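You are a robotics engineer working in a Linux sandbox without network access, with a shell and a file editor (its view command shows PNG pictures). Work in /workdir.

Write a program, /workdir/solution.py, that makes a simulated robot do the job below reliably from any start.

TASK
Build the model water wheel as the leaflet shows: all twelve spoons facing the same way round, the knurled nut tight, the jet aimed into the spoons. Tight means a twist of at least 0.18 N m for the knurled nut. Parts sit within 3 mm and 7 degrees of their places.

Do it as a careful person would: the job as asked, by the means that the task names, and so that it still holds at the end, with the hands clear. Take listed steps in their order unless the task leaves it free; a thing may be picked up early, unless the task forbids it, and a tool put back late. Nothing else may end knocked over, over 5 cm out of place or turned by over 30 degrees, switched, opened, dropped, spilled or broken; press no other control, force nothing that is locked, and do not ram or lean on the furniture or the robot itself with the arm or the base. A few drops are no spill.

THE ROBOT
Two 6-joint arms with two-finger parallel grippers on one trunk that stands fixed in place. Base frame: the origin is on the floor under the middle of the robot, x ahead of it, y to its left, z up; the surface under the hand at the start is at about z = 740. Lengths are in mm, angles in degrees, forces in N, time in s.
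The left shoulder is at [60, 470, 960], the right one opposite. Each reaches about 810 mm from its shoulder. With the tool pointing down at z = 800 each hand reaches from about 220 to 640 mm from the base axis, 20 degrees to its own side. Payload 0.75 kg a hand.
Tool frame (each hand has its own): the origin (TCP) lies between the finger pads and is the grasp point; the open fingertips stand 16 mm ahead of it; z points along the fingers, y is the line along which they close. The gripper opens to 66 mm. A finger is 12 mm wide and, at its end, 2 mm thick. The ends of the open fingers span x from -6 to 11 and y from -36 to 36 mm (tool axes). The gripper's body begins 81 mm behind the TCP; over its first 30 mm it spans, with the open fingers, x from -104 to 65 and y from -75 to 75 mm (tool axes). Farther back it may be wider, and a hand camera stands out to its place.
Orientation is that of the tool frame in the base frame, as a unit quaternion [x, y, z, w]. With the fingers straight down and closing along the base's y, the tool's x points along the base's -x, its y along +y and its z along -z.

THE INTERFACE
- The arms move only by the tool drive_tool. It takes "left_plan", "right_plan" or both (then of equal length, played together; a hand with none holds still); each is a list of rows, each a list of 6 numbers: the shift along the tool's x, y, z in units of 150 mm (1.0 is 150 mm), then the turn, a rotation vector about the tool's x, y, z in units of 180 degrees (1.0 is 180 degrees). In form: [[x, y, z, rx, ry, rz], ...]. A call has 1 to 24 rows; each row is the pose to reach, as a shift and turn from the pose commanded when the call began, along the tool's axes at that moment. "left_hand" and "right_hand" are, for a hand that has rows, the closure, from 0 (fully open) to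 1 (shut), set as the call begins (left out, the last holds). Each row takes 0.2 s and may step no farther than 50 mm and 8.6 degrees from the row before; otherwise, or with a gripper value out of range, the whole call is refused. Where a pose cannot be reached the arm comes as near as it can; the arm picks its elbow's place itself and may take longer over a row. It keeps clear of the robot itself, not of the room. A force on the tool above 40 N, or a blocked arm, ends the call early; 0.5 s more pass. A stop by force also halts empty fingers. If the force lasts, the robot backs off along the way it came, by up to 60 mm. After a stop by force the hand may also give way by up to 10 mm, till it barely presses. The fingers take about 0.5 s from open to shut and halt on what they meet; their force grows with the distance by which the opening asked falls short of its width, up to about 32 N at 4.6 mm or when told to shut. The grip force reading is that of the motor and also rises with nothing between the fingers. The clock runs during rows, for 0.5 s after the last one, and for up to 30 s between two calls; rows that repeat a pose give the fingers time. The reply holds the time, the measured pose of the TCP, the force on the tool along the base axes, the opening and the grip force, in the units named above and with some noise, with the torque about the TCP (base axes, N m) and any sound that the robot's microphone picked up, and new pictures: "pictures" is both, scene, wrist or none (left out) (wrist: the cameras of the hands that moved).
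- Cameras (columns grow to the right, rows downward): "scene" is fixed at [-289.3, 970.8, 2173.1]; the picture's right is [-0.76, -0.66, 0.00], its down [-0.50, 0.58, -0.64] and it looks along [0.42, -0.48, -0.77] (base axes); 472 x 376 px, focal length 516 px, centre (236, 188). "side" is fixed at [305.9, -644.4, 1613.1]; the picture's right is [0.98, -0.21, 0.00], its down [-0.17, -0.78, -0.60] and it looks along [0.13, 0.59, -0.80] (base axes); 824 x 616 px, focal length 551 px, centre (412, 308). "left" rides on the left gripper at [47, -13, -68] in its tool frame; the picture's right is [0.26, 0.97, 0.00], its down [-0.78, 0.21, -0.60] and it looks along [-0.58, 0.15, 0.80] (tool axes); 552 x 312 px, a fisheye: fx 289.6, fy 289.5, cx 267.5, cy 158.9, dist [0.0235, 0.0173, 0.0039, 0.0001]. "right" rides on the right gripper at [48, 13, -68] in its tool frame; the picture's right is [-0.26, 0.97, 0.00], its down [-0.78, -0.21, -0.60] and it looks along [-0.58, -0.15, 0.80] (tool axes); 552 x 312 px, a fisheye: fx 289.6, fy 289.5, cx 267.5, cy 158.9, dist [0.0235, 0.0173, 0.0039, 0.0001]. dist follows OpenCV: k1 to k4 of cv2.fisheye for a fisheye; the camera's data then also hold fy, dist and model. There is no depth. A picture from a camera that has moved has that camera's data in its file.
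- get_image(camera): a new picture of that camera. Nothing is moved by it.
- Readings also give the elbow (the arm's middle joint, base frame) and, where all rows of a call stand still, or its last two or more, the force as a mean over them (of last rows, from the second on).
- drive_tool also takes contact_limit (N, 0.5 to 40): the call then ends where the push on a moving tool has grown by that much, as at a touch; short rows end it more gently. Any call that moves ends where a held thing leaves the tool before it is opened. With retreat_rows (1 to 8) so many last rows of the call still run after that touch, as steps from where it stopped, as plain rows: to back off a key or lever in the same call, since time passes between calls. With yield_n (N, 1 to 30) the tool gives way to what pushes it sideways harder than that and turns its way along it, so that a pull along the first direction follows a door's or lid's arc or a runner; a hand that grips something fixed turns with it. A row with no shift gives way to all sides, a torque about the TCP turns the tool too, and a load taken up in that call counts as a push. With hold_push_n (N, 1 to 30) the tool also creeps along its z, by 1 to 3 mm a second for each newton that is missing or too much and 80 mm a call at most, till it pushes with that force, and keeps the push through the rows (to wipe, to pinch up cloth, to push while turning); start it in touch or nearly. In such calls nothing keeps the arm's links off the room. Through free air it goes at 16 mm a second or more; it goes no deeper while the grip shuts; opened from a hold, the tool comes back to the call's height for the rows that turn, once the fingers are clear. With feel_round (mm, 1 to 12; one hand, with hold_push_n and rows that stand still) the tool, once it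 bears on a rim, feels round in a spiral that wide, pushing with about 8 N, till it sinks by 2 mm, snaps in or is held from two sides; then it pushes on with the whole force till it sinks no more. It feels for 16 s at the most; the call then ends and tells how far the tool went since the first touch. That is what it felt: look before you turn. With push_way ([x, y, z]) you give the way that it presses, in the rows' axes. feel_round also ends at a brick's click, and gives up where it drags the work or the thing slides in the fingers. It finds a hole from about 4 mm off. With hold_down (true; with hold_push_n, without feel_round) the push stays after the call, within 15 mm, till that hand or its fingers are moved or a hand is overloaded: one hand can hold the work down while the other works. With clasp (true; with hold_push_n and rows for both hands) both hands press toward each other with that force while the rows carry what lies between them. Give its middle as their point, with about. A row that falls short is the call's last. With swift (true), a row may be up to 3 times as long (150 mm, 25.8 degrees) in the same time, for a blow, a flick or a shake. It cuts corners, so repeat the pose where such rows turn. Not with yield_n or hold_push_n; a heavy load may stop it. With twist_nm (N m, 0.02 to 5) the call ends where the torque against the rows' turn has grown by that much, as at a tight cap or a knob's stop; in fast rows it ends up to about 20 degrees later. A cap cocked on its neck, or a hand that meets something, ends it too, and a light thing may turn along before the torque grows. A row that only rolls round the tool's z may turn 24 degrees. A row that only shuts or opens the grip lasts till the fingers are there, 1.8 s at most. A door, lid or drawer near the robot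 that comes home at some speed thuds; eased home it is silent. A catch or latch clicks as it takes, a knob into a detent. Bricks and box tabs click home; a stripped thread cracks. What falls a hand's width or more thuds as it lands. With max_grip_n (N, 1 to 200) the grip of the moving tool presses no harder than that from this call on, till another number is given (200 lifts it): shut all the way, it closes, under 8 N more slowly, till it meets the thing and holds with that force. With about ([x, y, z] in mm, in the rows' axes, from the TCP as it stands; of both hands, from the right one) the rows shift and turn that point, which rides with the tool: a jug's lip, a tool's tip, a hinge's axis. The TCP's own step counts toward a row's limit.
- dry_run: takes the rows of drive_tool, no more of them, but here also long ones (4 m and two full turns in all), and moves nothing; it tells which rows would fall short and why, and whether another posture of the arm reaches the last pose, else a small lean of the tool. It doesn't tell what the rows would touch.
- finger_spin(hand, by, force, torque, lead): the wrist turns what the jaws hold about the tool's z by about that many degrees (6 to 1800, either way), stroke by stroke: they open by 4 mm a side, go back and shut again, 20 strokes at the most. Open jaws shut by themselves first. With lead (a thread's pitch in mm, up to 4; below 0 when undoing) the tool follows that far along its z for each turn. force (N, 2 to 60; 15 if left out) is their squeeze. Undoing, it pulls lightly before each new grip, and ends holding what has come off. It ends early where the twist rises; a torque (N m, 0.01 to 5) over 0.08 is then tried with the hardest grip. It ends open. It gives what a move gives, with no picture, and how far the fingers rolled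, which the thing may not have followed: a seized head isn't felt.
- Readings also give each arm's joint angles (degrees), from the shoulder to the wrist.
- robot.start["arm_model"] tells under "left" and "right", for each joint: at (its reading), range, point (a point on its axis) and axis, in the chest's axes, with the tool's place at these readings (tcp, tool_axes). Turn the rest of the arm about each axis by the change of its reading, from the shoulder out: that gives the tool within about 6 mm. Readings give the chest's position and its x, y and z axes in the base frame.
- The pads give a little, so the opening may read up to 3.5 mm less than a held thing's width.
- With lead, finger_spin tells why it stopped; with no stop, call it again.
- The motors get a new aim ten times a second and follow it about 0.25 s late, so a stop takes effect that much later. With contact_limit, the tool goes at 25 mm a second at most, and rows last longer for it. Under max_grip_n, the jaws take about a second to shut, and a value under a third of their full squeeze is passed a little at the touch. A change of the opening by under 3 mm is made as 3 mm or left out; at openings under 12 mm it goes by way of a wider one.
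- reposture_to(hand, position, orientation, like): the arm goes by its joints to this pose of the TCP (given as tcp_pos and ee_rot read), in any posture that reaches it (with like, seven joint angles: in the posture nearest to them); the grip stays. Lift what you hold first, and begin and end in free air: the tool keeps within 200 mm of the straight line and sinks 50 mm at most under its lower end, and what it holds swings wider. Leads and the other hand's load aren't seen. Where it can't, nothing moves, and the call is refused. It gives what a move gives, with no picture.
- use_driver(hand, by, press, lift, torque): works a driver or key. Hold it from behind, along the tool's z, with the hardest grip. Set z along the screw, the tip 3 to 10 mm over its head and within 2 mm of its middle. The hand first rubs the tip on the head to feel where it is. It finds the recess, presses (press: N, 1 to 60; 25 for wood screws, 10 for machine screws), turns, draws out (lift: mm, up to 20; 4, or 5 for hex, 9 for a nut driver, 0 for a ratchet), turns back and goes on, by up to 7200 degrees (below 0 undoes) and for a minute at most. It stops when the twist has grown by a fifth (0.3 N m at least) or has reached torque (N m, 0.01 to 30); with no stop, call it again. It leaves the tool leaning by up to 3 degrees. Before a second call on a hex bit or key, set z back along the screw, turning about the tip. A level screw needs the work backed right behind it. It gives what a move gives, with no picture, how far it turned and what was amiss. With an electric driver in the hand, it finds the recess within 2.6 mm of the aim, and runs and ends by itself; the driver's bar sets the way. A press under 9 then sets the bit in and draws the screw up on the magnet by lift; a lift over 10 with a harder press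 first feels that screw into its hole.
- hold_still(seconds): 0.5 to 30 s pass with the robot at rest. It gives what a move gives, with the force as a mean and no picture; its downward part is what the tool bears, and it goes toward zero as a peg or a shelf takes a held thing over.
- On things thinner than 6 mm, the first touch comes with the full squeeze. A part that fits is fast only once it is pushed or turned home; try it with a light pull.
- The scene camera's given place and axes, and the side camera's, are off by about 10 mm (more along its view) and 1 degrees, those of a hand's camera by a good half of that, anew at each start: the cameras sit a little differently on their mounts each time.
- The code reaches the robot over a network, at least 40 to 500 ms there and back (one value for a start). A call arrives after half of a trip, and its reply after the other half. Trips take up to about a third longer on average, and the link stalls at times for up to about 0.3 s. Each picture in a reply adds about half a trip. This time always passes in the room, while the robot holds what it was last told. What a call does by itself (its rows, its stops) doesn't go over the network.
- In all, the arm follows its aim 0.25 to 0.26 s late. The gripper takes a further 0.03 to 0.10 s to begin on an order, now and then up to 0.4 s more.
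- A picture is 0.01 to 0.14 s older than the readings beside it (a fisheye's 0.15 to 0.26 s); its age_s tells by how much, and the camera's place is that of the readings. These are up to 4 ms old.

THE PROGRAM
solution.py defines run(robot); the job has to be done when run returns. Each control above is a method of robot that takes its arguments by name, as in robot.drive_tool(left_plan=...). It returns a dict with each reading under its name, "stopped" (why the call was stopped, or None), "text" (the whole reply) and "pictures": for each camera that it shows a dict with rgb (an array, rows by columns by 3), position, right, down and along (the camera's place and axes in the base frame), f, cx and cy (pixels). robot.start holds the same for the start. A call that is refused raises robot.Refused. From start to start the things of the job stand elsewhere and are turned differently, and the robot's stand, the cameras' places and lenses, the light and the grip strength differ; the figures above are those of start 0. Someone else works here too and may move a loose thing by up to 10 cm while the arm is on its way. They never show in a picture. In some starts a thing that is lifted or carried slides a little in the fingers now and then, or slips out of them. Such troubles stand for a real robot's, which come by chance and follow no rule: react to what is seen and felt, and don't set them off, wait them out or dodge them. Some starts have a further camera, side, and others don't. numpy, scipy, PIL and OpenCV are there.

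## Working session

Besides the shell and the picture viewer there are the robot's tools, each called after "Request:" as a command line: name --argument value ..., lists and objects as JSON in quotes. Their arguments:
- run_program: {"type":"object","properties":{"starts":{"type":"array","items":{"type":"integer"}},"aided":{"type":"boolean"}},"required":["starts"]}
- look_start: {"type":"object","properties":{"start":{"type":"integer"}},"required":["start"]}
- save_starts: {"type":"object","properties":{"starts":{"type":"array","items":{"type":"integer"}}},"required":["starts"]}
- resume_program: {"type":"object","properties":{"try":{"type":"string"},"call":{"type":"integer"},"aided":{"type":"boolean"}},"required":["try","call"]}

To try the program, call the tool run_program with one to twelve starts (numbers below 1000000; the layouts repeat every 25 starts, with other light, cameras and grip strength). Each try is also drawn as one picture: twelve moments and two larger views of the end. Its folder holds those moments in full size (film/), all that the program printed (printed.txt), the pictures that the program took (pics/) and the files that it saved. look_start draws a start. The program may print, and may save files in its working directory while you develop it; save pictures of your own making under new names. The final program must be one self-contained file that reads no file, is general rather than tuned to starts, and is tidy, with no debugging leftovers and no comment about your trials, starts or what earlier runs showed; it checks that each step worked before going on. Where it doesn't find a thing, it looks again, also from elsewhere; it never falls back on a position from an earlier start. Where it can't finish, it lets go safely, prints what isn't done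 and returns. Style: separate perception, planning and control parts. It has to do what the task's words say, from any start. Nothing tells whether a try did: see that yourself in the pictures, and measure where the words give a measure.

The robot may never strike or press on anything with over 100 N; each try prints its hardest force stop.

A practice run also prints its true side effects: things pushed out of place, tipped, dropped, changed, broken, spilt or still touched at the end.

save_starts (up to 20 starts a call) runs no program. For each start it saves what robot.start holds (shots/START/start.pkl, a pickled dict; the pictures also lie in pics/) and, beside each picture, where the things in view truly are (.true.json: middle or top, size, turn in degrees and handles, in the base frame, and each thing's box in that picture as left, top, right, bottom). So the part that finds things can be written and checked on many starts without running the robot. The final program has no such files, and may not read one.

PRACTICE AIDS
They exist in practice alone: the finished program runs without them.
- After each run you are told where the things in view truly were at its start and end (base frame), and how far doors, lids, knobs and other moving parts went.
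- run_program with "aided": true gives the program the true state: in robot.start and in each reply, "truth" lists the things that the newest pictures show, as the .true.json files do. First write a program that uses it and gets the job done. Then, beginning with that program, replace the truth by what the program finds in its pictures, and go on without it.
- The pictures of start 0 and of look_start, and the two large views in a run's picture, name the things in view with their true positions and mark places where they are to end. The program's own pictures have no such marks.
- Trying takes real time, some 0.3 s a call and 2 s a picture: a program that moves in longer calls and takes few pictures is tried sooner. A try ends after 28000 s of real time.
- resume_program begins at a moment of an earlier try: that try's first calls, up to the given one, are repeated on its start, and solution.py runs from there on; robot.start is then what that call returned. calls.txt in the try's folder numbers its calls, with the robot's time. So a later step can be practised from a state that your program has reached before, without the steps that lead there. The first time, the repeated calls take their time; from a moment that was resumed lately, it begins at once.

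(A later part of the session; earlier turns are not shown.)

View /workdir/v/a.png

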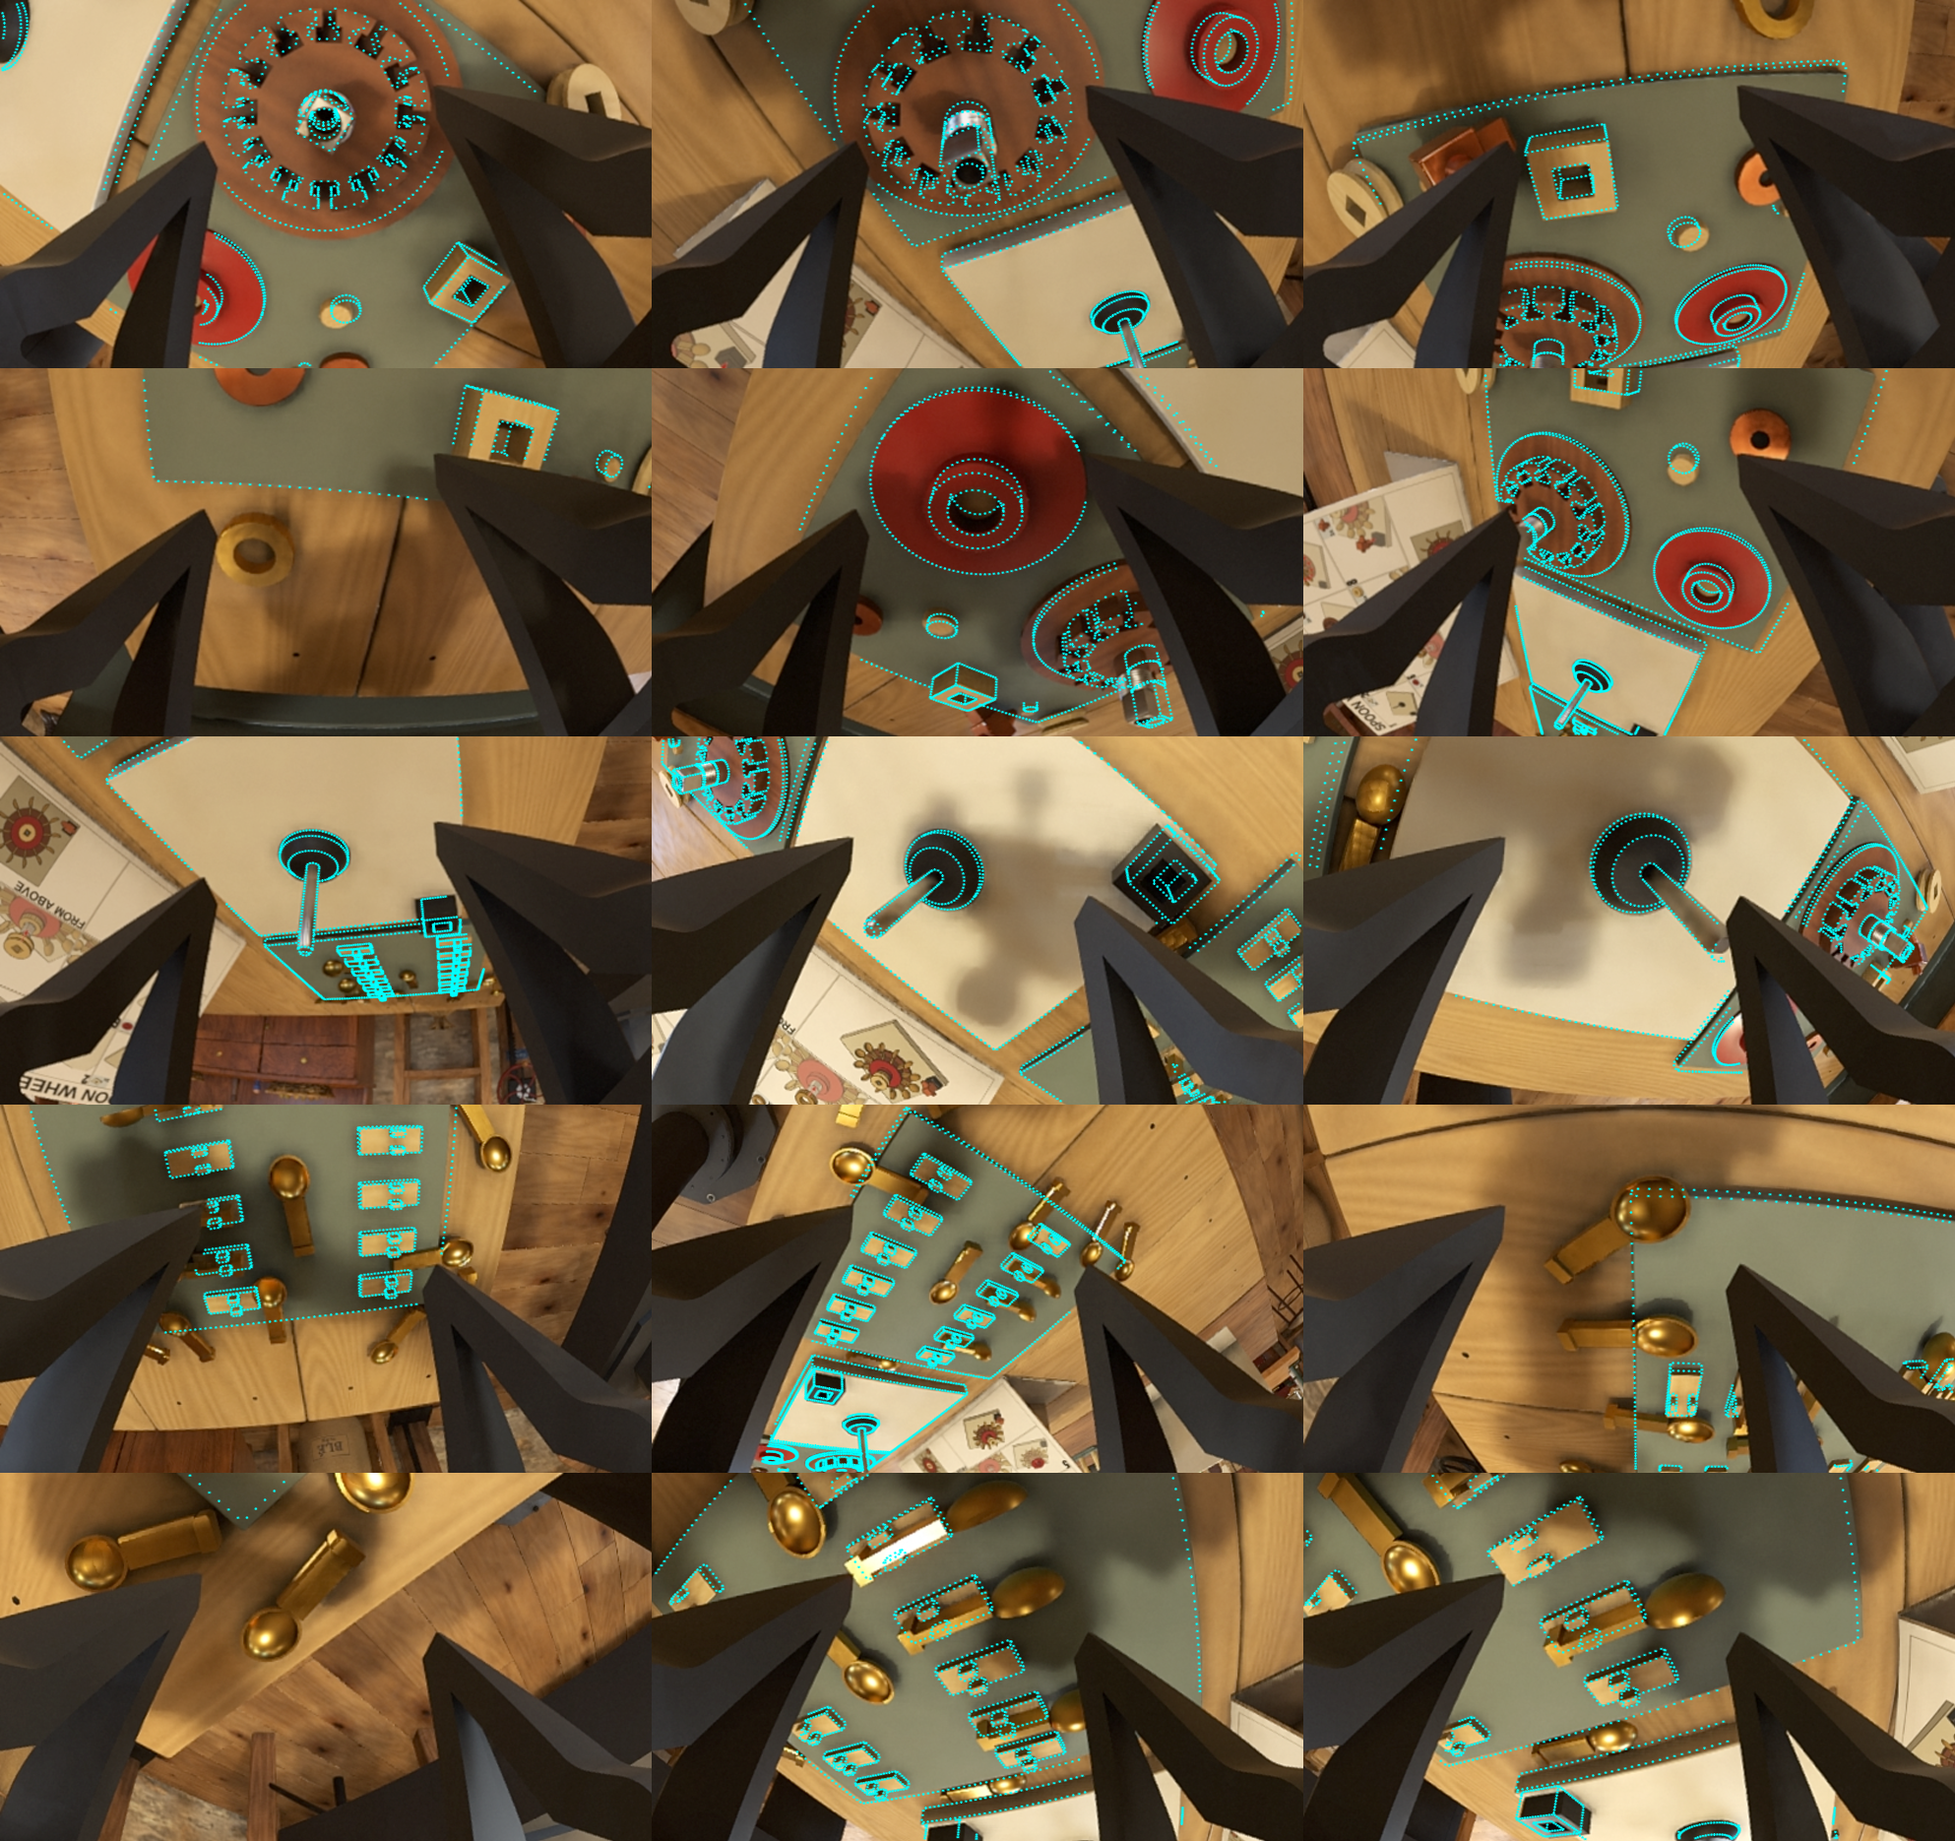

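```bash
cd /workdir; ls -la . src dev runs; wc -l src/* dev/*.py
```

```text
.:
total 56
drwxr-xr-x  9 agent agent 4096 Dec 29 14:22 .
drwxr-xr-x 22 root  root  4096 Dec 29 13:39 ..
drwxr-xr-x  3 agent agent 4096 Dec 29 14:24 dev
-rw-r--r--  1 agent agent  841 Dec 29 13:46 geo.py
-rw-r--r--  1 agent agent  813 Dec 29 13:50 mont.py
drwxr-xr-x  2 agent agent 4096 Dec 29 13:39 pics
drwxr-xr-x  8 agent agent 4096 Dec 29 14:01 runs
drwxr-xr-x 32 agent agent 4096 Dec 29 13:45 shots
-rw-r--r--  1 agent agent   70 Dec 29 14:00 solution.py
drwxr-xr-x  2 agent agent 4096 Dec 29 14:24 src
drwxr-xr-x  3 agent agent 4096 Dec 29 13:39 start0
-rw-r--r--  1 agent agent  640 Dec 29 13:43 tools_truth.py
drwxr-xr-x  2 agent agent 4096 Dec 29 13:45 v

dev:
total 56
drwxr-xr-x 3 agent agent 4096 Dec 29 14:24 .
drwxr-xr-x 9 agent agent 4096 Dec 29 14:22 ..
drwxr-xr-x 2 agent agent 4096 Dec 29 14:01 __pycache__
-rw-r--r-- 1 agent agent  572 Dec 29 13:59 an1.py
-rw-r--r-- 1 agent agent 2381 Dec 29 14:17 an2.py
-rw-r--r-- 1 agent agent 1201 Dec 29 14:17 an3.py
-rw-r--r-- 1 agent agent 2082 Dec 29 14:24 an4.py
-rw-r--r-- 1 agent agent 3037 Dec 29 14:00 collect.py
-rw-r--r-- 1 agent agent 1417 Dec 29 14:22 crop.py
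-rw-r--r-- 1 agent agent 4906 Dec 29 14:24 dims.py
-rw-r--r-- 1 agent agent 3548 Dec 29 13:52 kin.py
-rw-r--r-- 1 agent agent 6194 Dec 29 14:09 sfm.py

runs:
total 32
drwxr-xr-x 8 agent agent 4096 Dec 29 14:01 .
drwxr-xr-x 9 agent agent 4096 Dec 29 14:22 ..
drwxr-xr-x 4 agent agent 4096 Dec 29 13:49 003_start0
drwxr-xr-x 4 agent agent 4096 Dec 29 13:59 004_start0
drwxr-xr-x 4 agent agent 4096 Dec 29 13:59 004_start1
drwxr-xr-x 4 agent agent 4096 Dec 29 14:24 005_start0
drwxr-xr-x 4 agent agent 4096 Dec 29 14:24 005_start12
drwxr-xr-x 4 agent agent 4096 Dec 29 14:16 005_start5

src:
total 36
drwxr-xr-x 2 agent agent 4096 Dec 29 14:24 .
drwxr-xr-x 9 agent agent 4096 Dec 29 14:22 ..
-rw-r--r-- 1 agent agent 3120 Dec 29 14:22 10_base.py
-rw-r--r-- 1 agent agent 8501 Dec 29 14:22 20_shapes.py
-rw-r--r-- 1 agent agent 8547 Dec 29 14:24 40_view.py
  118 src/10_base.py
  170 src/20_shapes.py
  175 src/40_view.py
   12 dev/an1.py
   35 dev/an2.py
   17 dev/an3.py
   31 dev/an4.py
   60 dev/collect.py
   26 dev/crop.py
   66 dev/dims.py
   69 dev/kin.py
  104 dev/sfm.py
  883 total
```

```bash
cd /workdir; cat src/10_base.py src/20_shapes.py src/40_view.py
```

```text
"""Builds the model water wheel with two arms.

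Lengths are in mm and angles in degrees. A pose is a 4 x 4 matrix. The file has these parts: geometry, the models
of the kit and of the robot, perception, planning, control, and the steps of the job.
"""
import itertools
from collections import namedtuple
from functools import cached_property

import cv2
import numpy as np
from scipy import ndimage
from scipy.spatial import ConvexHull, cKDTree
from scipy.spatial.transform import Rotation

cv2.setNumThreads(1)

# ----------------------------------------------------------------------------------------------------------------
# Geometry
# ----------------------------------------------------------------------------------------------------------------

UP = np.array([0.0, 0.0, 1.0])


def shift(x, y=None, z=None):
    pose = np.eye(4)
    pose[:3, 3] = x if y is None else (x, y, z)
    return pose


def about_axis(axis, angle):
    c, s = np.cos(np.radians(angle)), np.sin(np.radians(angle))
    i, j = (axis + 1) % 3, (axis + 2) % 3
    pose = np.eye(4)
    pose[i, i], pose[i, j], pose[j, i], pose[j, j] = c, -s, s, c
    return pose


def rx(angle):
    return about_axis(0, angle)


def ry(angle):
    return about_axis(1, angle)


def rz(angle):
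    return about_axis(2, angle)


def inverse(pose):
    out = np.eye(4)
    out[:3, :3] = pose[:3, :3].T
    out[:3, 3] = -pose[:3, :3].T @ pose[:3, 3]
    return out


def apply(pose, points):
    return np.asarray(points) @ pose[:3, :3].T + pose[:3, 3]


def unit(vectors):
    vectors = np.asarray(vectors)
    return vectors / (np.sqrt((vectors * vectors).sum(-1, keepdims=True)) + 1e-12)


def cross(a, b):
    return a[..., [1, 2, 0]] * b[..., [2, 0, 1]] - a[..., [2, 0, 1]] * b[..., [1, 2, 0]]


def dot(a, b):
    return np.einsum('...i,...i->...', a, b)


def wrap(angle, period=360.0):
    return (angle + period / 2) % period - period / 2


def heading(vector):
    return np.degrees(np.arctan2(vector[1], vector[0]))


def angle_between(a, b):
    return np.degrees(np.arccos(np.clip(unit(a) @ unit(b), -1, 1)))


def nudge(step):
    """The pose of a step (shift, rotation vector in degrees)."""
    pose = shift(step[:3])
    pose[:3, :3] = cv2.Rodrigues(np.radians(np.asarray(step[3:], float)))[0]
    return pose


def step_of(pose):
    """The inverse of nudge."""
    return np.r_[pose[:3, 3], Rotation.from_matrix(pose[:3, :3]).as_rotvec(degrees=True)]


def step_between(a, b):
    """The step from pose a to pose b, along the axes of a."""
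    return step_of(inverse(a) @ b)


def adjoint(pose):
    """Carries a small step along the axes of the pose into the frame in which the pose is given."""
    rot, out = pose[:3, :3], np.zeros((6, 6))
    out[:3, :3] = out[3:, 3:] = rot
    out[:3, 3:] = np.radians(cross(pose[:3, 3], rot.T).T)
    return out


def turn_about(point, turn):
    return shift(point) @ turn @ shift(-np.asarray(point))


def turn_onto(a, b):
    """The least turn that takes direction a to direction b."""
    return nudge(np.r_[0, 0, 0, unit(cross(np.asarray(a, float), np.asarray(b, float))) * angle_between(a, b)])
class Solid:
    """A body given by a test for inner points and by points on its edges.

    An edge point has a tangent (zero on a smooth surface) and the normals on its two sides.
    """

    def __init__(self, rows, inside):
        self.points, self.tangents, self.first, self.second = (np.concatenate(part) for part in zip(*rows))
        self.inside = inside

    def placed(self, pose):
        """The solid after a move, which may also stretch it."""
        back = np.linalg.inv(pose)
        row = (apply(pose, self.points), unit(self.tangents @ pose[:3, :3].T),
               unit(self.first @ back[:3, :3]), unit(self.second @ back[:3, :3]))
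        return Solid([row], lambda points: self.inside(apply(back, points)))


def area_test(loops):
    """A test for points of the plane inside the first loop and outside the others."""
    low = loops[0].min(0) - 1
    size = np.ceil((loops[0].max(0) + 1 - low) * 4).astype(int)
    area = np.zeros(size[::-1], np.uint8)
    cv2.fillPoly(area, [np.round((loop - low) * 64).astype(np.int32) for loop in loops], 1, shift=4)

    def test(a, b):
        cols = np.clip(np.round((a - low[0]) * 4).astype(int), 0, size[0] - 1)
        rows = np.clip(np.round((b - low[1]) * 4).astype(int), 0, size[1] - 1)
        return area[rows, cols] > 0
    return test


def sides_of(loop, hole=False):
    """For each side of a plane loop: its ends, its outward normal, the normal before it, and if it starts sharp."""
    after = np.roll(loop, -1, 0)
    counter_clockwise = (loop[:, 0] * after[:, 1] - loop[:, 1] * after[:, 0]).sum() > 0
    normals = unit((after - loop)[:, ::-1] * [1, -1]) * (1 if counter_clockwise != hole else -1)
    before = np.roll(normals, 1, 0)
    return zip(loop, after, normals, before, dot(normals, before) < 0.93)


def spaced(a, b, spacing):
    count = max(1, int(round(np.linalg.norm(np.subtract(b, a)) / spacing)))
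    return np.asarray(a, float) + np.outer((np.arange(count) + 0.5) / count, np.subtract(b, a))


def edge_row(points, tangent, first, second):
    return tuple(np.broadcast_to(np.asarray(part, float), points.shape) for part in (points, tangent, first, second))


def prism(loops, low, high, spacing=2.5):
    """An outline with holes, drawn out along z."""
    loops = [np.array(loop, float) for loop in loops]
    rows = []
    for index, loop in enumerate(loops):
        for a, b, normal, before, sharp in sides_of(loop, index > 0):
            for z, cap in ((low, -UP), (high, UP)):
                rows.append(edge_row(spaced([*a, z], [*b, z], spacing), unit([*(b - a), 0]), [*normal, 0], cap))
            rows.append(edge_row(spaced([*a, low], [*a, high], spacing), UP * sharp, [*normal, 0], [*before, 0]))
    test = area_test(loops)
    return Solid(rows, lambda p: test(p[:, 0], p[:, 1]) & (p[:, 2] >= low) & (p[:, 2] <= high))


def lathe(profile, spacing=2.5):
    """A closed profile (radius, height) turned about z."""
    profile = np.array(profile, float)
    rows = []

    def ring(vector, angles):
        return np.c_[vector[0] * np.cos(angles), vector[0] * np.sin(angles), np.full(len(angles), vector[1])]

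    for a, b, normal, before, sharp in sides_of(profile):
        if a[0] > 0:
            angles = np.linspace(0, 2 * np.pi, max(8, int(round(2 * np.pi * a[0] / spacing))), endpoint=False)
            rows.append((ring(a, angles), ring([sharp, 0], angles + np.pi / 2), ring(normal, angles),
                         ring(before, angles)))
        if abs(normal[0]) > 0.3 and a[0] + b[0] > 0 and np.linalg.norm(b - a) > 1.2:
            angles = np.linspace(0, 2 * np.pi, 36, endpoint=False)
            for point in spaced(a, b, spacing):
                rows.append((ring(point, angles), np.zeros((36, 3)), ring(normal, angles - np.pi / 36),
                             ring(normal, angles + np.pi / 36)))
    test = area_test([profile])
    return Solid(rows, lambda p: test(np.hypot(p[:, 0], p[:, 1]), p[:, 2]))


def rectangle(length, width, x=0.0, y=0.0):
    return [(x + a * length / 2, y + b * width / 2) for a, b in ((-1, -1), (1, -1), (1, 1), (-1, 1))]


def circle(radius, count=24):
    angles = np.linspace(0, 2 * np.pi, count, endpoint=False)
    return radius * np.c_[np.cos(angles), np.sin(angles)]


def block(length, width, low, high, x=0.0, y=0.0, spacing=2.5):
    return prism([rectangle(length, width, x, y)], low, high, spacing)


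def tube(inner, outer, low, high, spacing=2.5):
    return lathe([(inner, low), (outer, low), (outer, high), (inner, high)], spacing)


class Shape:
    """A rigid thing made of solids: its edges, and the space that it fills."""

    def __init__(self, solids, cell=1.0):
        self.solids, self.cell = solids, cell
        self.points, self.tangents, self.first, self.second = (
            np.concatenate([getattr(solid, name) for solid in solids]).astype(np.float32)
            for name in ('points', 'tangents', 'first', 'second'))
        self.sharp = self.tangents.any(1)
        self.low, self.high = self.points.min(0) - 2 * cell, self.points.max(0) + 2 * cell
        self.centre = (self.low + self.high) / 2
        self.radius = float(np.linalg.norm(self.points - self.centre, axis=1).max())

    @cached_property
    def filled(self):
        grid = np.zeros(np.ceil((self.high - self.low) / self.cell).astype(int), bool)
        for solid in self.solids:
            first = ((solid.points.min(0) - self.low) / self.cell - 1).astype(int)
            last = np.minimum(((solid.points.max(0) - self.low) / self.cell + 2).astype(int), grid.shape)
            part = grid[tuple(slice(a, b) for a, b in zip(first, last))]
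            cells = np.indices(part.shape[1:]).reshape(2, -1).T
            for index, layer in enumerate(part):
                points = (np.c_[np.full(len(cells), index), cells] + first + 0.5) * self.cell + self.low
                layer |= solid.inside(points).reshape(layer.shape)
        return grid

    @cached_property
    def skin(self):
        """Points that cover the surface."""
        cells = np.argwhere(self.filled & ~ndimage.binary_erosion(self.filled))
        _, kept = np.unique((cells * self.cell // 3).astype(int) @ [1 << 20, 1 << 10, 1], return_index=True)
        return np.r_[(cells[kept] + 0.5) * self.cell + self.low, self.points[self.sharp]].astype(np.float32)

    def holds(self, points):
        cells = ((points - self.low) / self.cell).astype(np.int32)
        np.clip(cells, 0, np.array(self.filled.shape) - 1, out=cells)
        return self.filled[cells[..., 0], cells[..., 1], cells[..., 2]]

    def hides(self, points, eye):
        """Which points are behind the shape as seen from the eye (all in the shape's frame)."""
        way = unit(eye - points).astype(np.float32)
        with np.errstate(divide='ignore', invalid='ignore'):
            a, b = (self.low - points) / way, (self.high - points) / way
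        enter, leave = np.maximum(np.minimum(a, b).max(1), 1.2), np.maximum(a, b).min(1)
        hidden = np.zeros(len(points), bool)
        rays = np.flatnonzero(leave > enter)
        if len(rays):
            lengths = (leave - enter)[rays]
            steps = np.linspace(0, 1, int(np.clip(lengths.max() / 2, 3, 32)), dtype=np.float32) ** 1.4
            along = enter[rays, None] + lengths[:, None] * steps
            hidden[rays] = self.holds(points[rays, None] + way[rays, None] * along[..., None]).any(1)
        return hidden

    def edges(self, eye, most=None):
        """The edge points seen from the eye (in the shape's frame): their numbers, and the way across the edge."""
        sight = unit(eye.astype(np.float32) - self.points)
        first, second = dot(self.first, sight), dot(self.second, sight)
        outline = first * second < 0
        ids = np.flatnonzero(outline | (self.sharp & (first > 0) & (second > 0)))
        if most and len(ids) > 1.5 * most:
            ids = ids[np.linspace(0, len(ids) - 1, int(1.5 * most)).astype(int)]
        sight, middle = sight[ids], self.first[ids] + self.second[ids]
        across = np.where(self.sharp[ids, None], cross(self.tangents[ids], sight),
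                          middle - dot(middle, sight)[:, None] * sight)
        across *= np.where(dot(across, middle) < 0, -1, 1)[:, None]
        clear = self.first[ids] * (first[ids, None] > -0.1) + self.second[ids] * (second[ids, None] > -0.1)
        seen = (dot(across, across) > 0.05) & ~self.hides(self.points[ids] + 0.9 * self.cell * clear, eye)
        return ids[seen], unit(across[seen]), outline[ids[seen]]
class Thing:
    """A shape at a pose. sd says how far each of its six freedoms may be off, along its own axes."""

    def __init__(self, shape, pose, sd=None):
        self.shape, self.pose, self.sd = shape, pose, sd

    @property
    def place(self):
        return self.pose[:3, 3]

    def moved(self, pose, sd=None):
        return Thing(self.shape, pose, self.sd if sd is None else sd)


class View:
    """A picture of a hand's camera, with the camera's pose."""

    def __init__(self, picture, pose):
        self.rgb = np.ascontiguousarray(picture['rgb'][..., :3])
        self.focal = np.array([picture['f'], picture['fy']])
        self.middle = np.array([picture['cx'], picture['cy']])
        self.lens = np.array(picture['dist'])
        self.pose, self.sd = pose, None
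        self.free = np.ones(self.rgb.shape[:2], np.uint8)
        self.tensors = {}

    @property
    def place(self):
        return self.pose[:3, 3]

    def bend(self, angle):
        square, k = angle * angle, self.lens
        return 1 + square * (k[0] + square * (k[1] + square * (k[2] + square * k[3])))

    def pixels(self, points):
        local = (points - self.place) @ self.pose[:3, :3]
        radius = np.hypot(local[..., 0], local[..., 1]) + 1e-9
        angle = np.arctan2(radius, local[..., 2])
        return self.middle + self.focal * local[..., :2] * (angle * self.bend(angle) / radius)[..., None]

    def rays(self, pixels):
        flat = (np.asarray(pixels, float) - self.middle) / self.focal
        bent = angle = np.hypot(flat[..., 0], flat[..., 1]) + 1e-12
        for _ in range(6):
            angle = bent / self.bend(angle)
        local = np.concatenate([flat * (np.sin(angle) / bent)[..., None], np.cos(angle)[..., None]], -1)
        return local @ self.pose[:3, :3].T

    def on_level(self, pixels, z):
        rays = self.rays(pixels)
        return self.place + rays * ((z - self.place[2]) / np.minimum(rays[..., 2], -1e-3))[..., None]

    def shows(self, pixels):
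        return sample(self.free, pixels, cv2.INTER_NEAREST) > 0

    def colours(self):
        """Brightness and two colour differences, all as logarithms."""
        mix = np.array([[0.35, 0.45, 0.2], [1.6, -1.6, 0], [0, 0.8, -0.8]], np.float32)
        return cv2.transform(np.log(self.rgb.astype(np.float32) + 18), mix)

    def tensor(self, blur):
        """How sharply the picture changes, and in which way (as a doubled angle)."""
        if blur not in self.tensors:
            smooth = cv2.GaussianBlur(self.colours(), (0, 0), blur)
            gx, gy = (cv2.Sobel(smooth, -1, a, 1 - a, scale=np.hypot(blur, 1) / 8) for a in (1, 0))
            total = np.ones((1, 3), np.float32)
            self.tensors[blur] = cv2.merge([cv2.transform(gx * gx - gy * gy, total), cv2.transform(2 * gx * gy, total)])
        return self.tensors[blur]


def sample(image, pixels, how=cv2.INTER_LINEAR):
    """The image's values at any array of pixels; zero outside."""
    flat = pixels.reshape(-1, 2).astype(np.float32)
    padded = np.zeros((len(flat) // 512 + 1, 512, 2), np.float32)
    padded.reshape(-1, 2)[:len(flat)] = flat
    values = cv2.remap(image, padded, None, how).reshape((-1,) + image.shape[2:])
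    return values[:len(flat)].reshape(pixels.shape[:-1] + image.shape[2:])


Trace = namedtuple('Trace', 'ids points across outline pixels steps')
Match = namedtuple('Match', 'trace slopes offsets weights')


def trace_edges(view, thing, others=(), most=None):
    """Where the edges of a thing should show in a view. A step is one pixel across the edge."""
    ids, across, outline = thing.shape.edges(apply(inverse(thing.pose), view.place), most)
    points = apply(thing.pose, thing.shape.points[ids])
    pixels = view.pixels(points)
    seen = view.shows(pixels)
    for other in others:
        if other is not thing and seen.any() and in_line(view, thing, other):
            back = inverse(other.pose)
            seen[seen] = ~other.shape.hides(apply(back, points[seen] + 1.0 * UP), apply(back, view.place))
    points, pixels, across = points[seen], pixels[seen], across[seen] @ thing.pose[:3, :3].T
    reach = np.linalg.norm(points - view.place, axis=1, keepdims=True) / view.focal[0]
    return Trace(ids[seen], points, across / reach, outline[seen], pixels, view.pixels(points + across * reach) - pixels)


def in_line(view, a, b):
    """Whether two things may overlap in a view."""
    ways = [apply(thing.pose, thing.shape.centre) - view.place for thing in (a, b)]
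    sizes = [np.arcsin(min(1.0, thing.shape.radius / np.linalg.norm(way))) for thing, way in zip((a, b), ways)]
    return angle_between(*ways) < np.degrees(sum(sizes))


def edge_strength(view, pixels, steps, blur):
    way = unit(steps)
    tensor = sample(view.tensor(blur), pixels)
    along = tensor[..., 0] * (way[..., 0] ** 2 - way[..., 1] ** 2) + tensor[..., 1] * 2 * way[..., 0] * way[..., 1]
    return np.sqrt(np.maximum(2 * along - np.hypot(tensor[..., 0], tensor[..., 1]), 0))


def match_edges(view, trace, reach, blur):
    """For each traced point, the three best edges of the picture within reach (pixels)."""
    stride = max(0.5, blur / 2)
    offsets = np.arange(-np.ceil(reach / stride) - 1, np.ceil(reach / stride) + 2) * stride
    pixels = trace.pixels[:, None] + trace.steps[:, None] * offsets[:, None]
    strength = edge_strength(view, pixels, trace.steps[:, None], blur)
    left, here, right = strength[:, :-2], strength[:, 1:-1], strength[:, 2:]
    peaks = here * ((here > left) & (here >= right) & view.shows(pixels[:, 1:-1]))
    best = np.argsort(-peaks, axis=1)[:, :3]
    left, here, right, peaks = (np.take_along_axis(a, best, 1) for a in (left, here, right, peaks))
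    fine = np.clip(0.5 * (right - left) / np.maximum(2 * here - left - right, 1e-6), -0.5, 0.5)
    slopes = np.c_[trace.across, np.radians(cross(trace.points, trace.across))]
    return Match(trace, slopes, offsets[best + 1] + fine * stride, peaks ** 2 / (peaks ** 2 + FAINT ** 2))


def weigh(match, moved, spread):
    """Given how far each point has moved: where its edge most likely is, and the trust in that."""
    likely = match.weights * np.exp(-0.5 * ((match.offsets - moved[:, None]) / spread) ** 2)
    total = likely.sum(1)
    return (likely * match.offsets).sum(1) / (total + 1e-9), total / (total + 0.25)


def align(views, things, spreads, others=(), most=500):
    """Moves those views and things that have an sd till the things' edges lie on those of the pictures.

    Each spread (pixels) is one round. Returns the matches of the last round, by view and thing.
    """
    movers = [item for item in (*views, *things) if item.sd is not None]
    slot = {id(item): slice(6 * i, 6 * i + 6) for i, item in enumerate(movers)}
    stiffness = np.concatenate([1 / np.square(item.sd) for item in movers])
    starts = [item.pose for item in movers]
    matches = {}
    for spread in spreads:
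        matches, slopes = {}, {}
        for view, thing in itertools.product(views, things):
            trace = trace_edges(view, thing, others, most)
            if len(trace.ids) >= 6:
                match = matches[view, thing] = match_edges(view, trace, 2.5 * spread + 1, 0.8 if spread < 2.5 else 2.0)
                ends = [(item, sign) for item, sign in ((view, -1), (thing, 1)) if item.sd is not None]
                slopes[view, thing] = (np.r_[tuple(slot[id(item)] for item, _ in ends)].astype(int),
                                       np.hstack([sign * match.slopes @ adjoint(item.pose) for item, sign in ends]))
        gone = np.concatenate([step_between(start, item.pose) for start, item in zip(starts, movers)])
        step = np.zeros(len(gone))
        for narrowing in (1.0, 0.85, 0.7, 0.6):
            matrix, pull = np.diag(stiffness), -stiffness * gone
            for key, (columns, slope) in slopes.items():
                goal, trust = weigh(matches[key], slope @ step[columns], spread * narrowing)
                weighted = slope.T * trust / (4 + spread ** 2)
                matrix[np.ix_(columns, columns)] += weighted @ slope
                pull[columns] += weighted @ goal
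            step = np.linalg.solve(matrix, pull)
        for item in movers:
            item.pose = item.pose @ nudge(step[slot[id(item)]])
    return matches


def support(view, trace, slack=1.0):
    """For each traced point, how clearly (0 to 1) the picture has an edge there."""
    match = match_edges(view, trace, 2 * slack + 1, 0.8)
    return (match.weights * np.exp(-0.5 * (match.offsets / slack) ** 2)).max(1)


FAINT = 0.025
```

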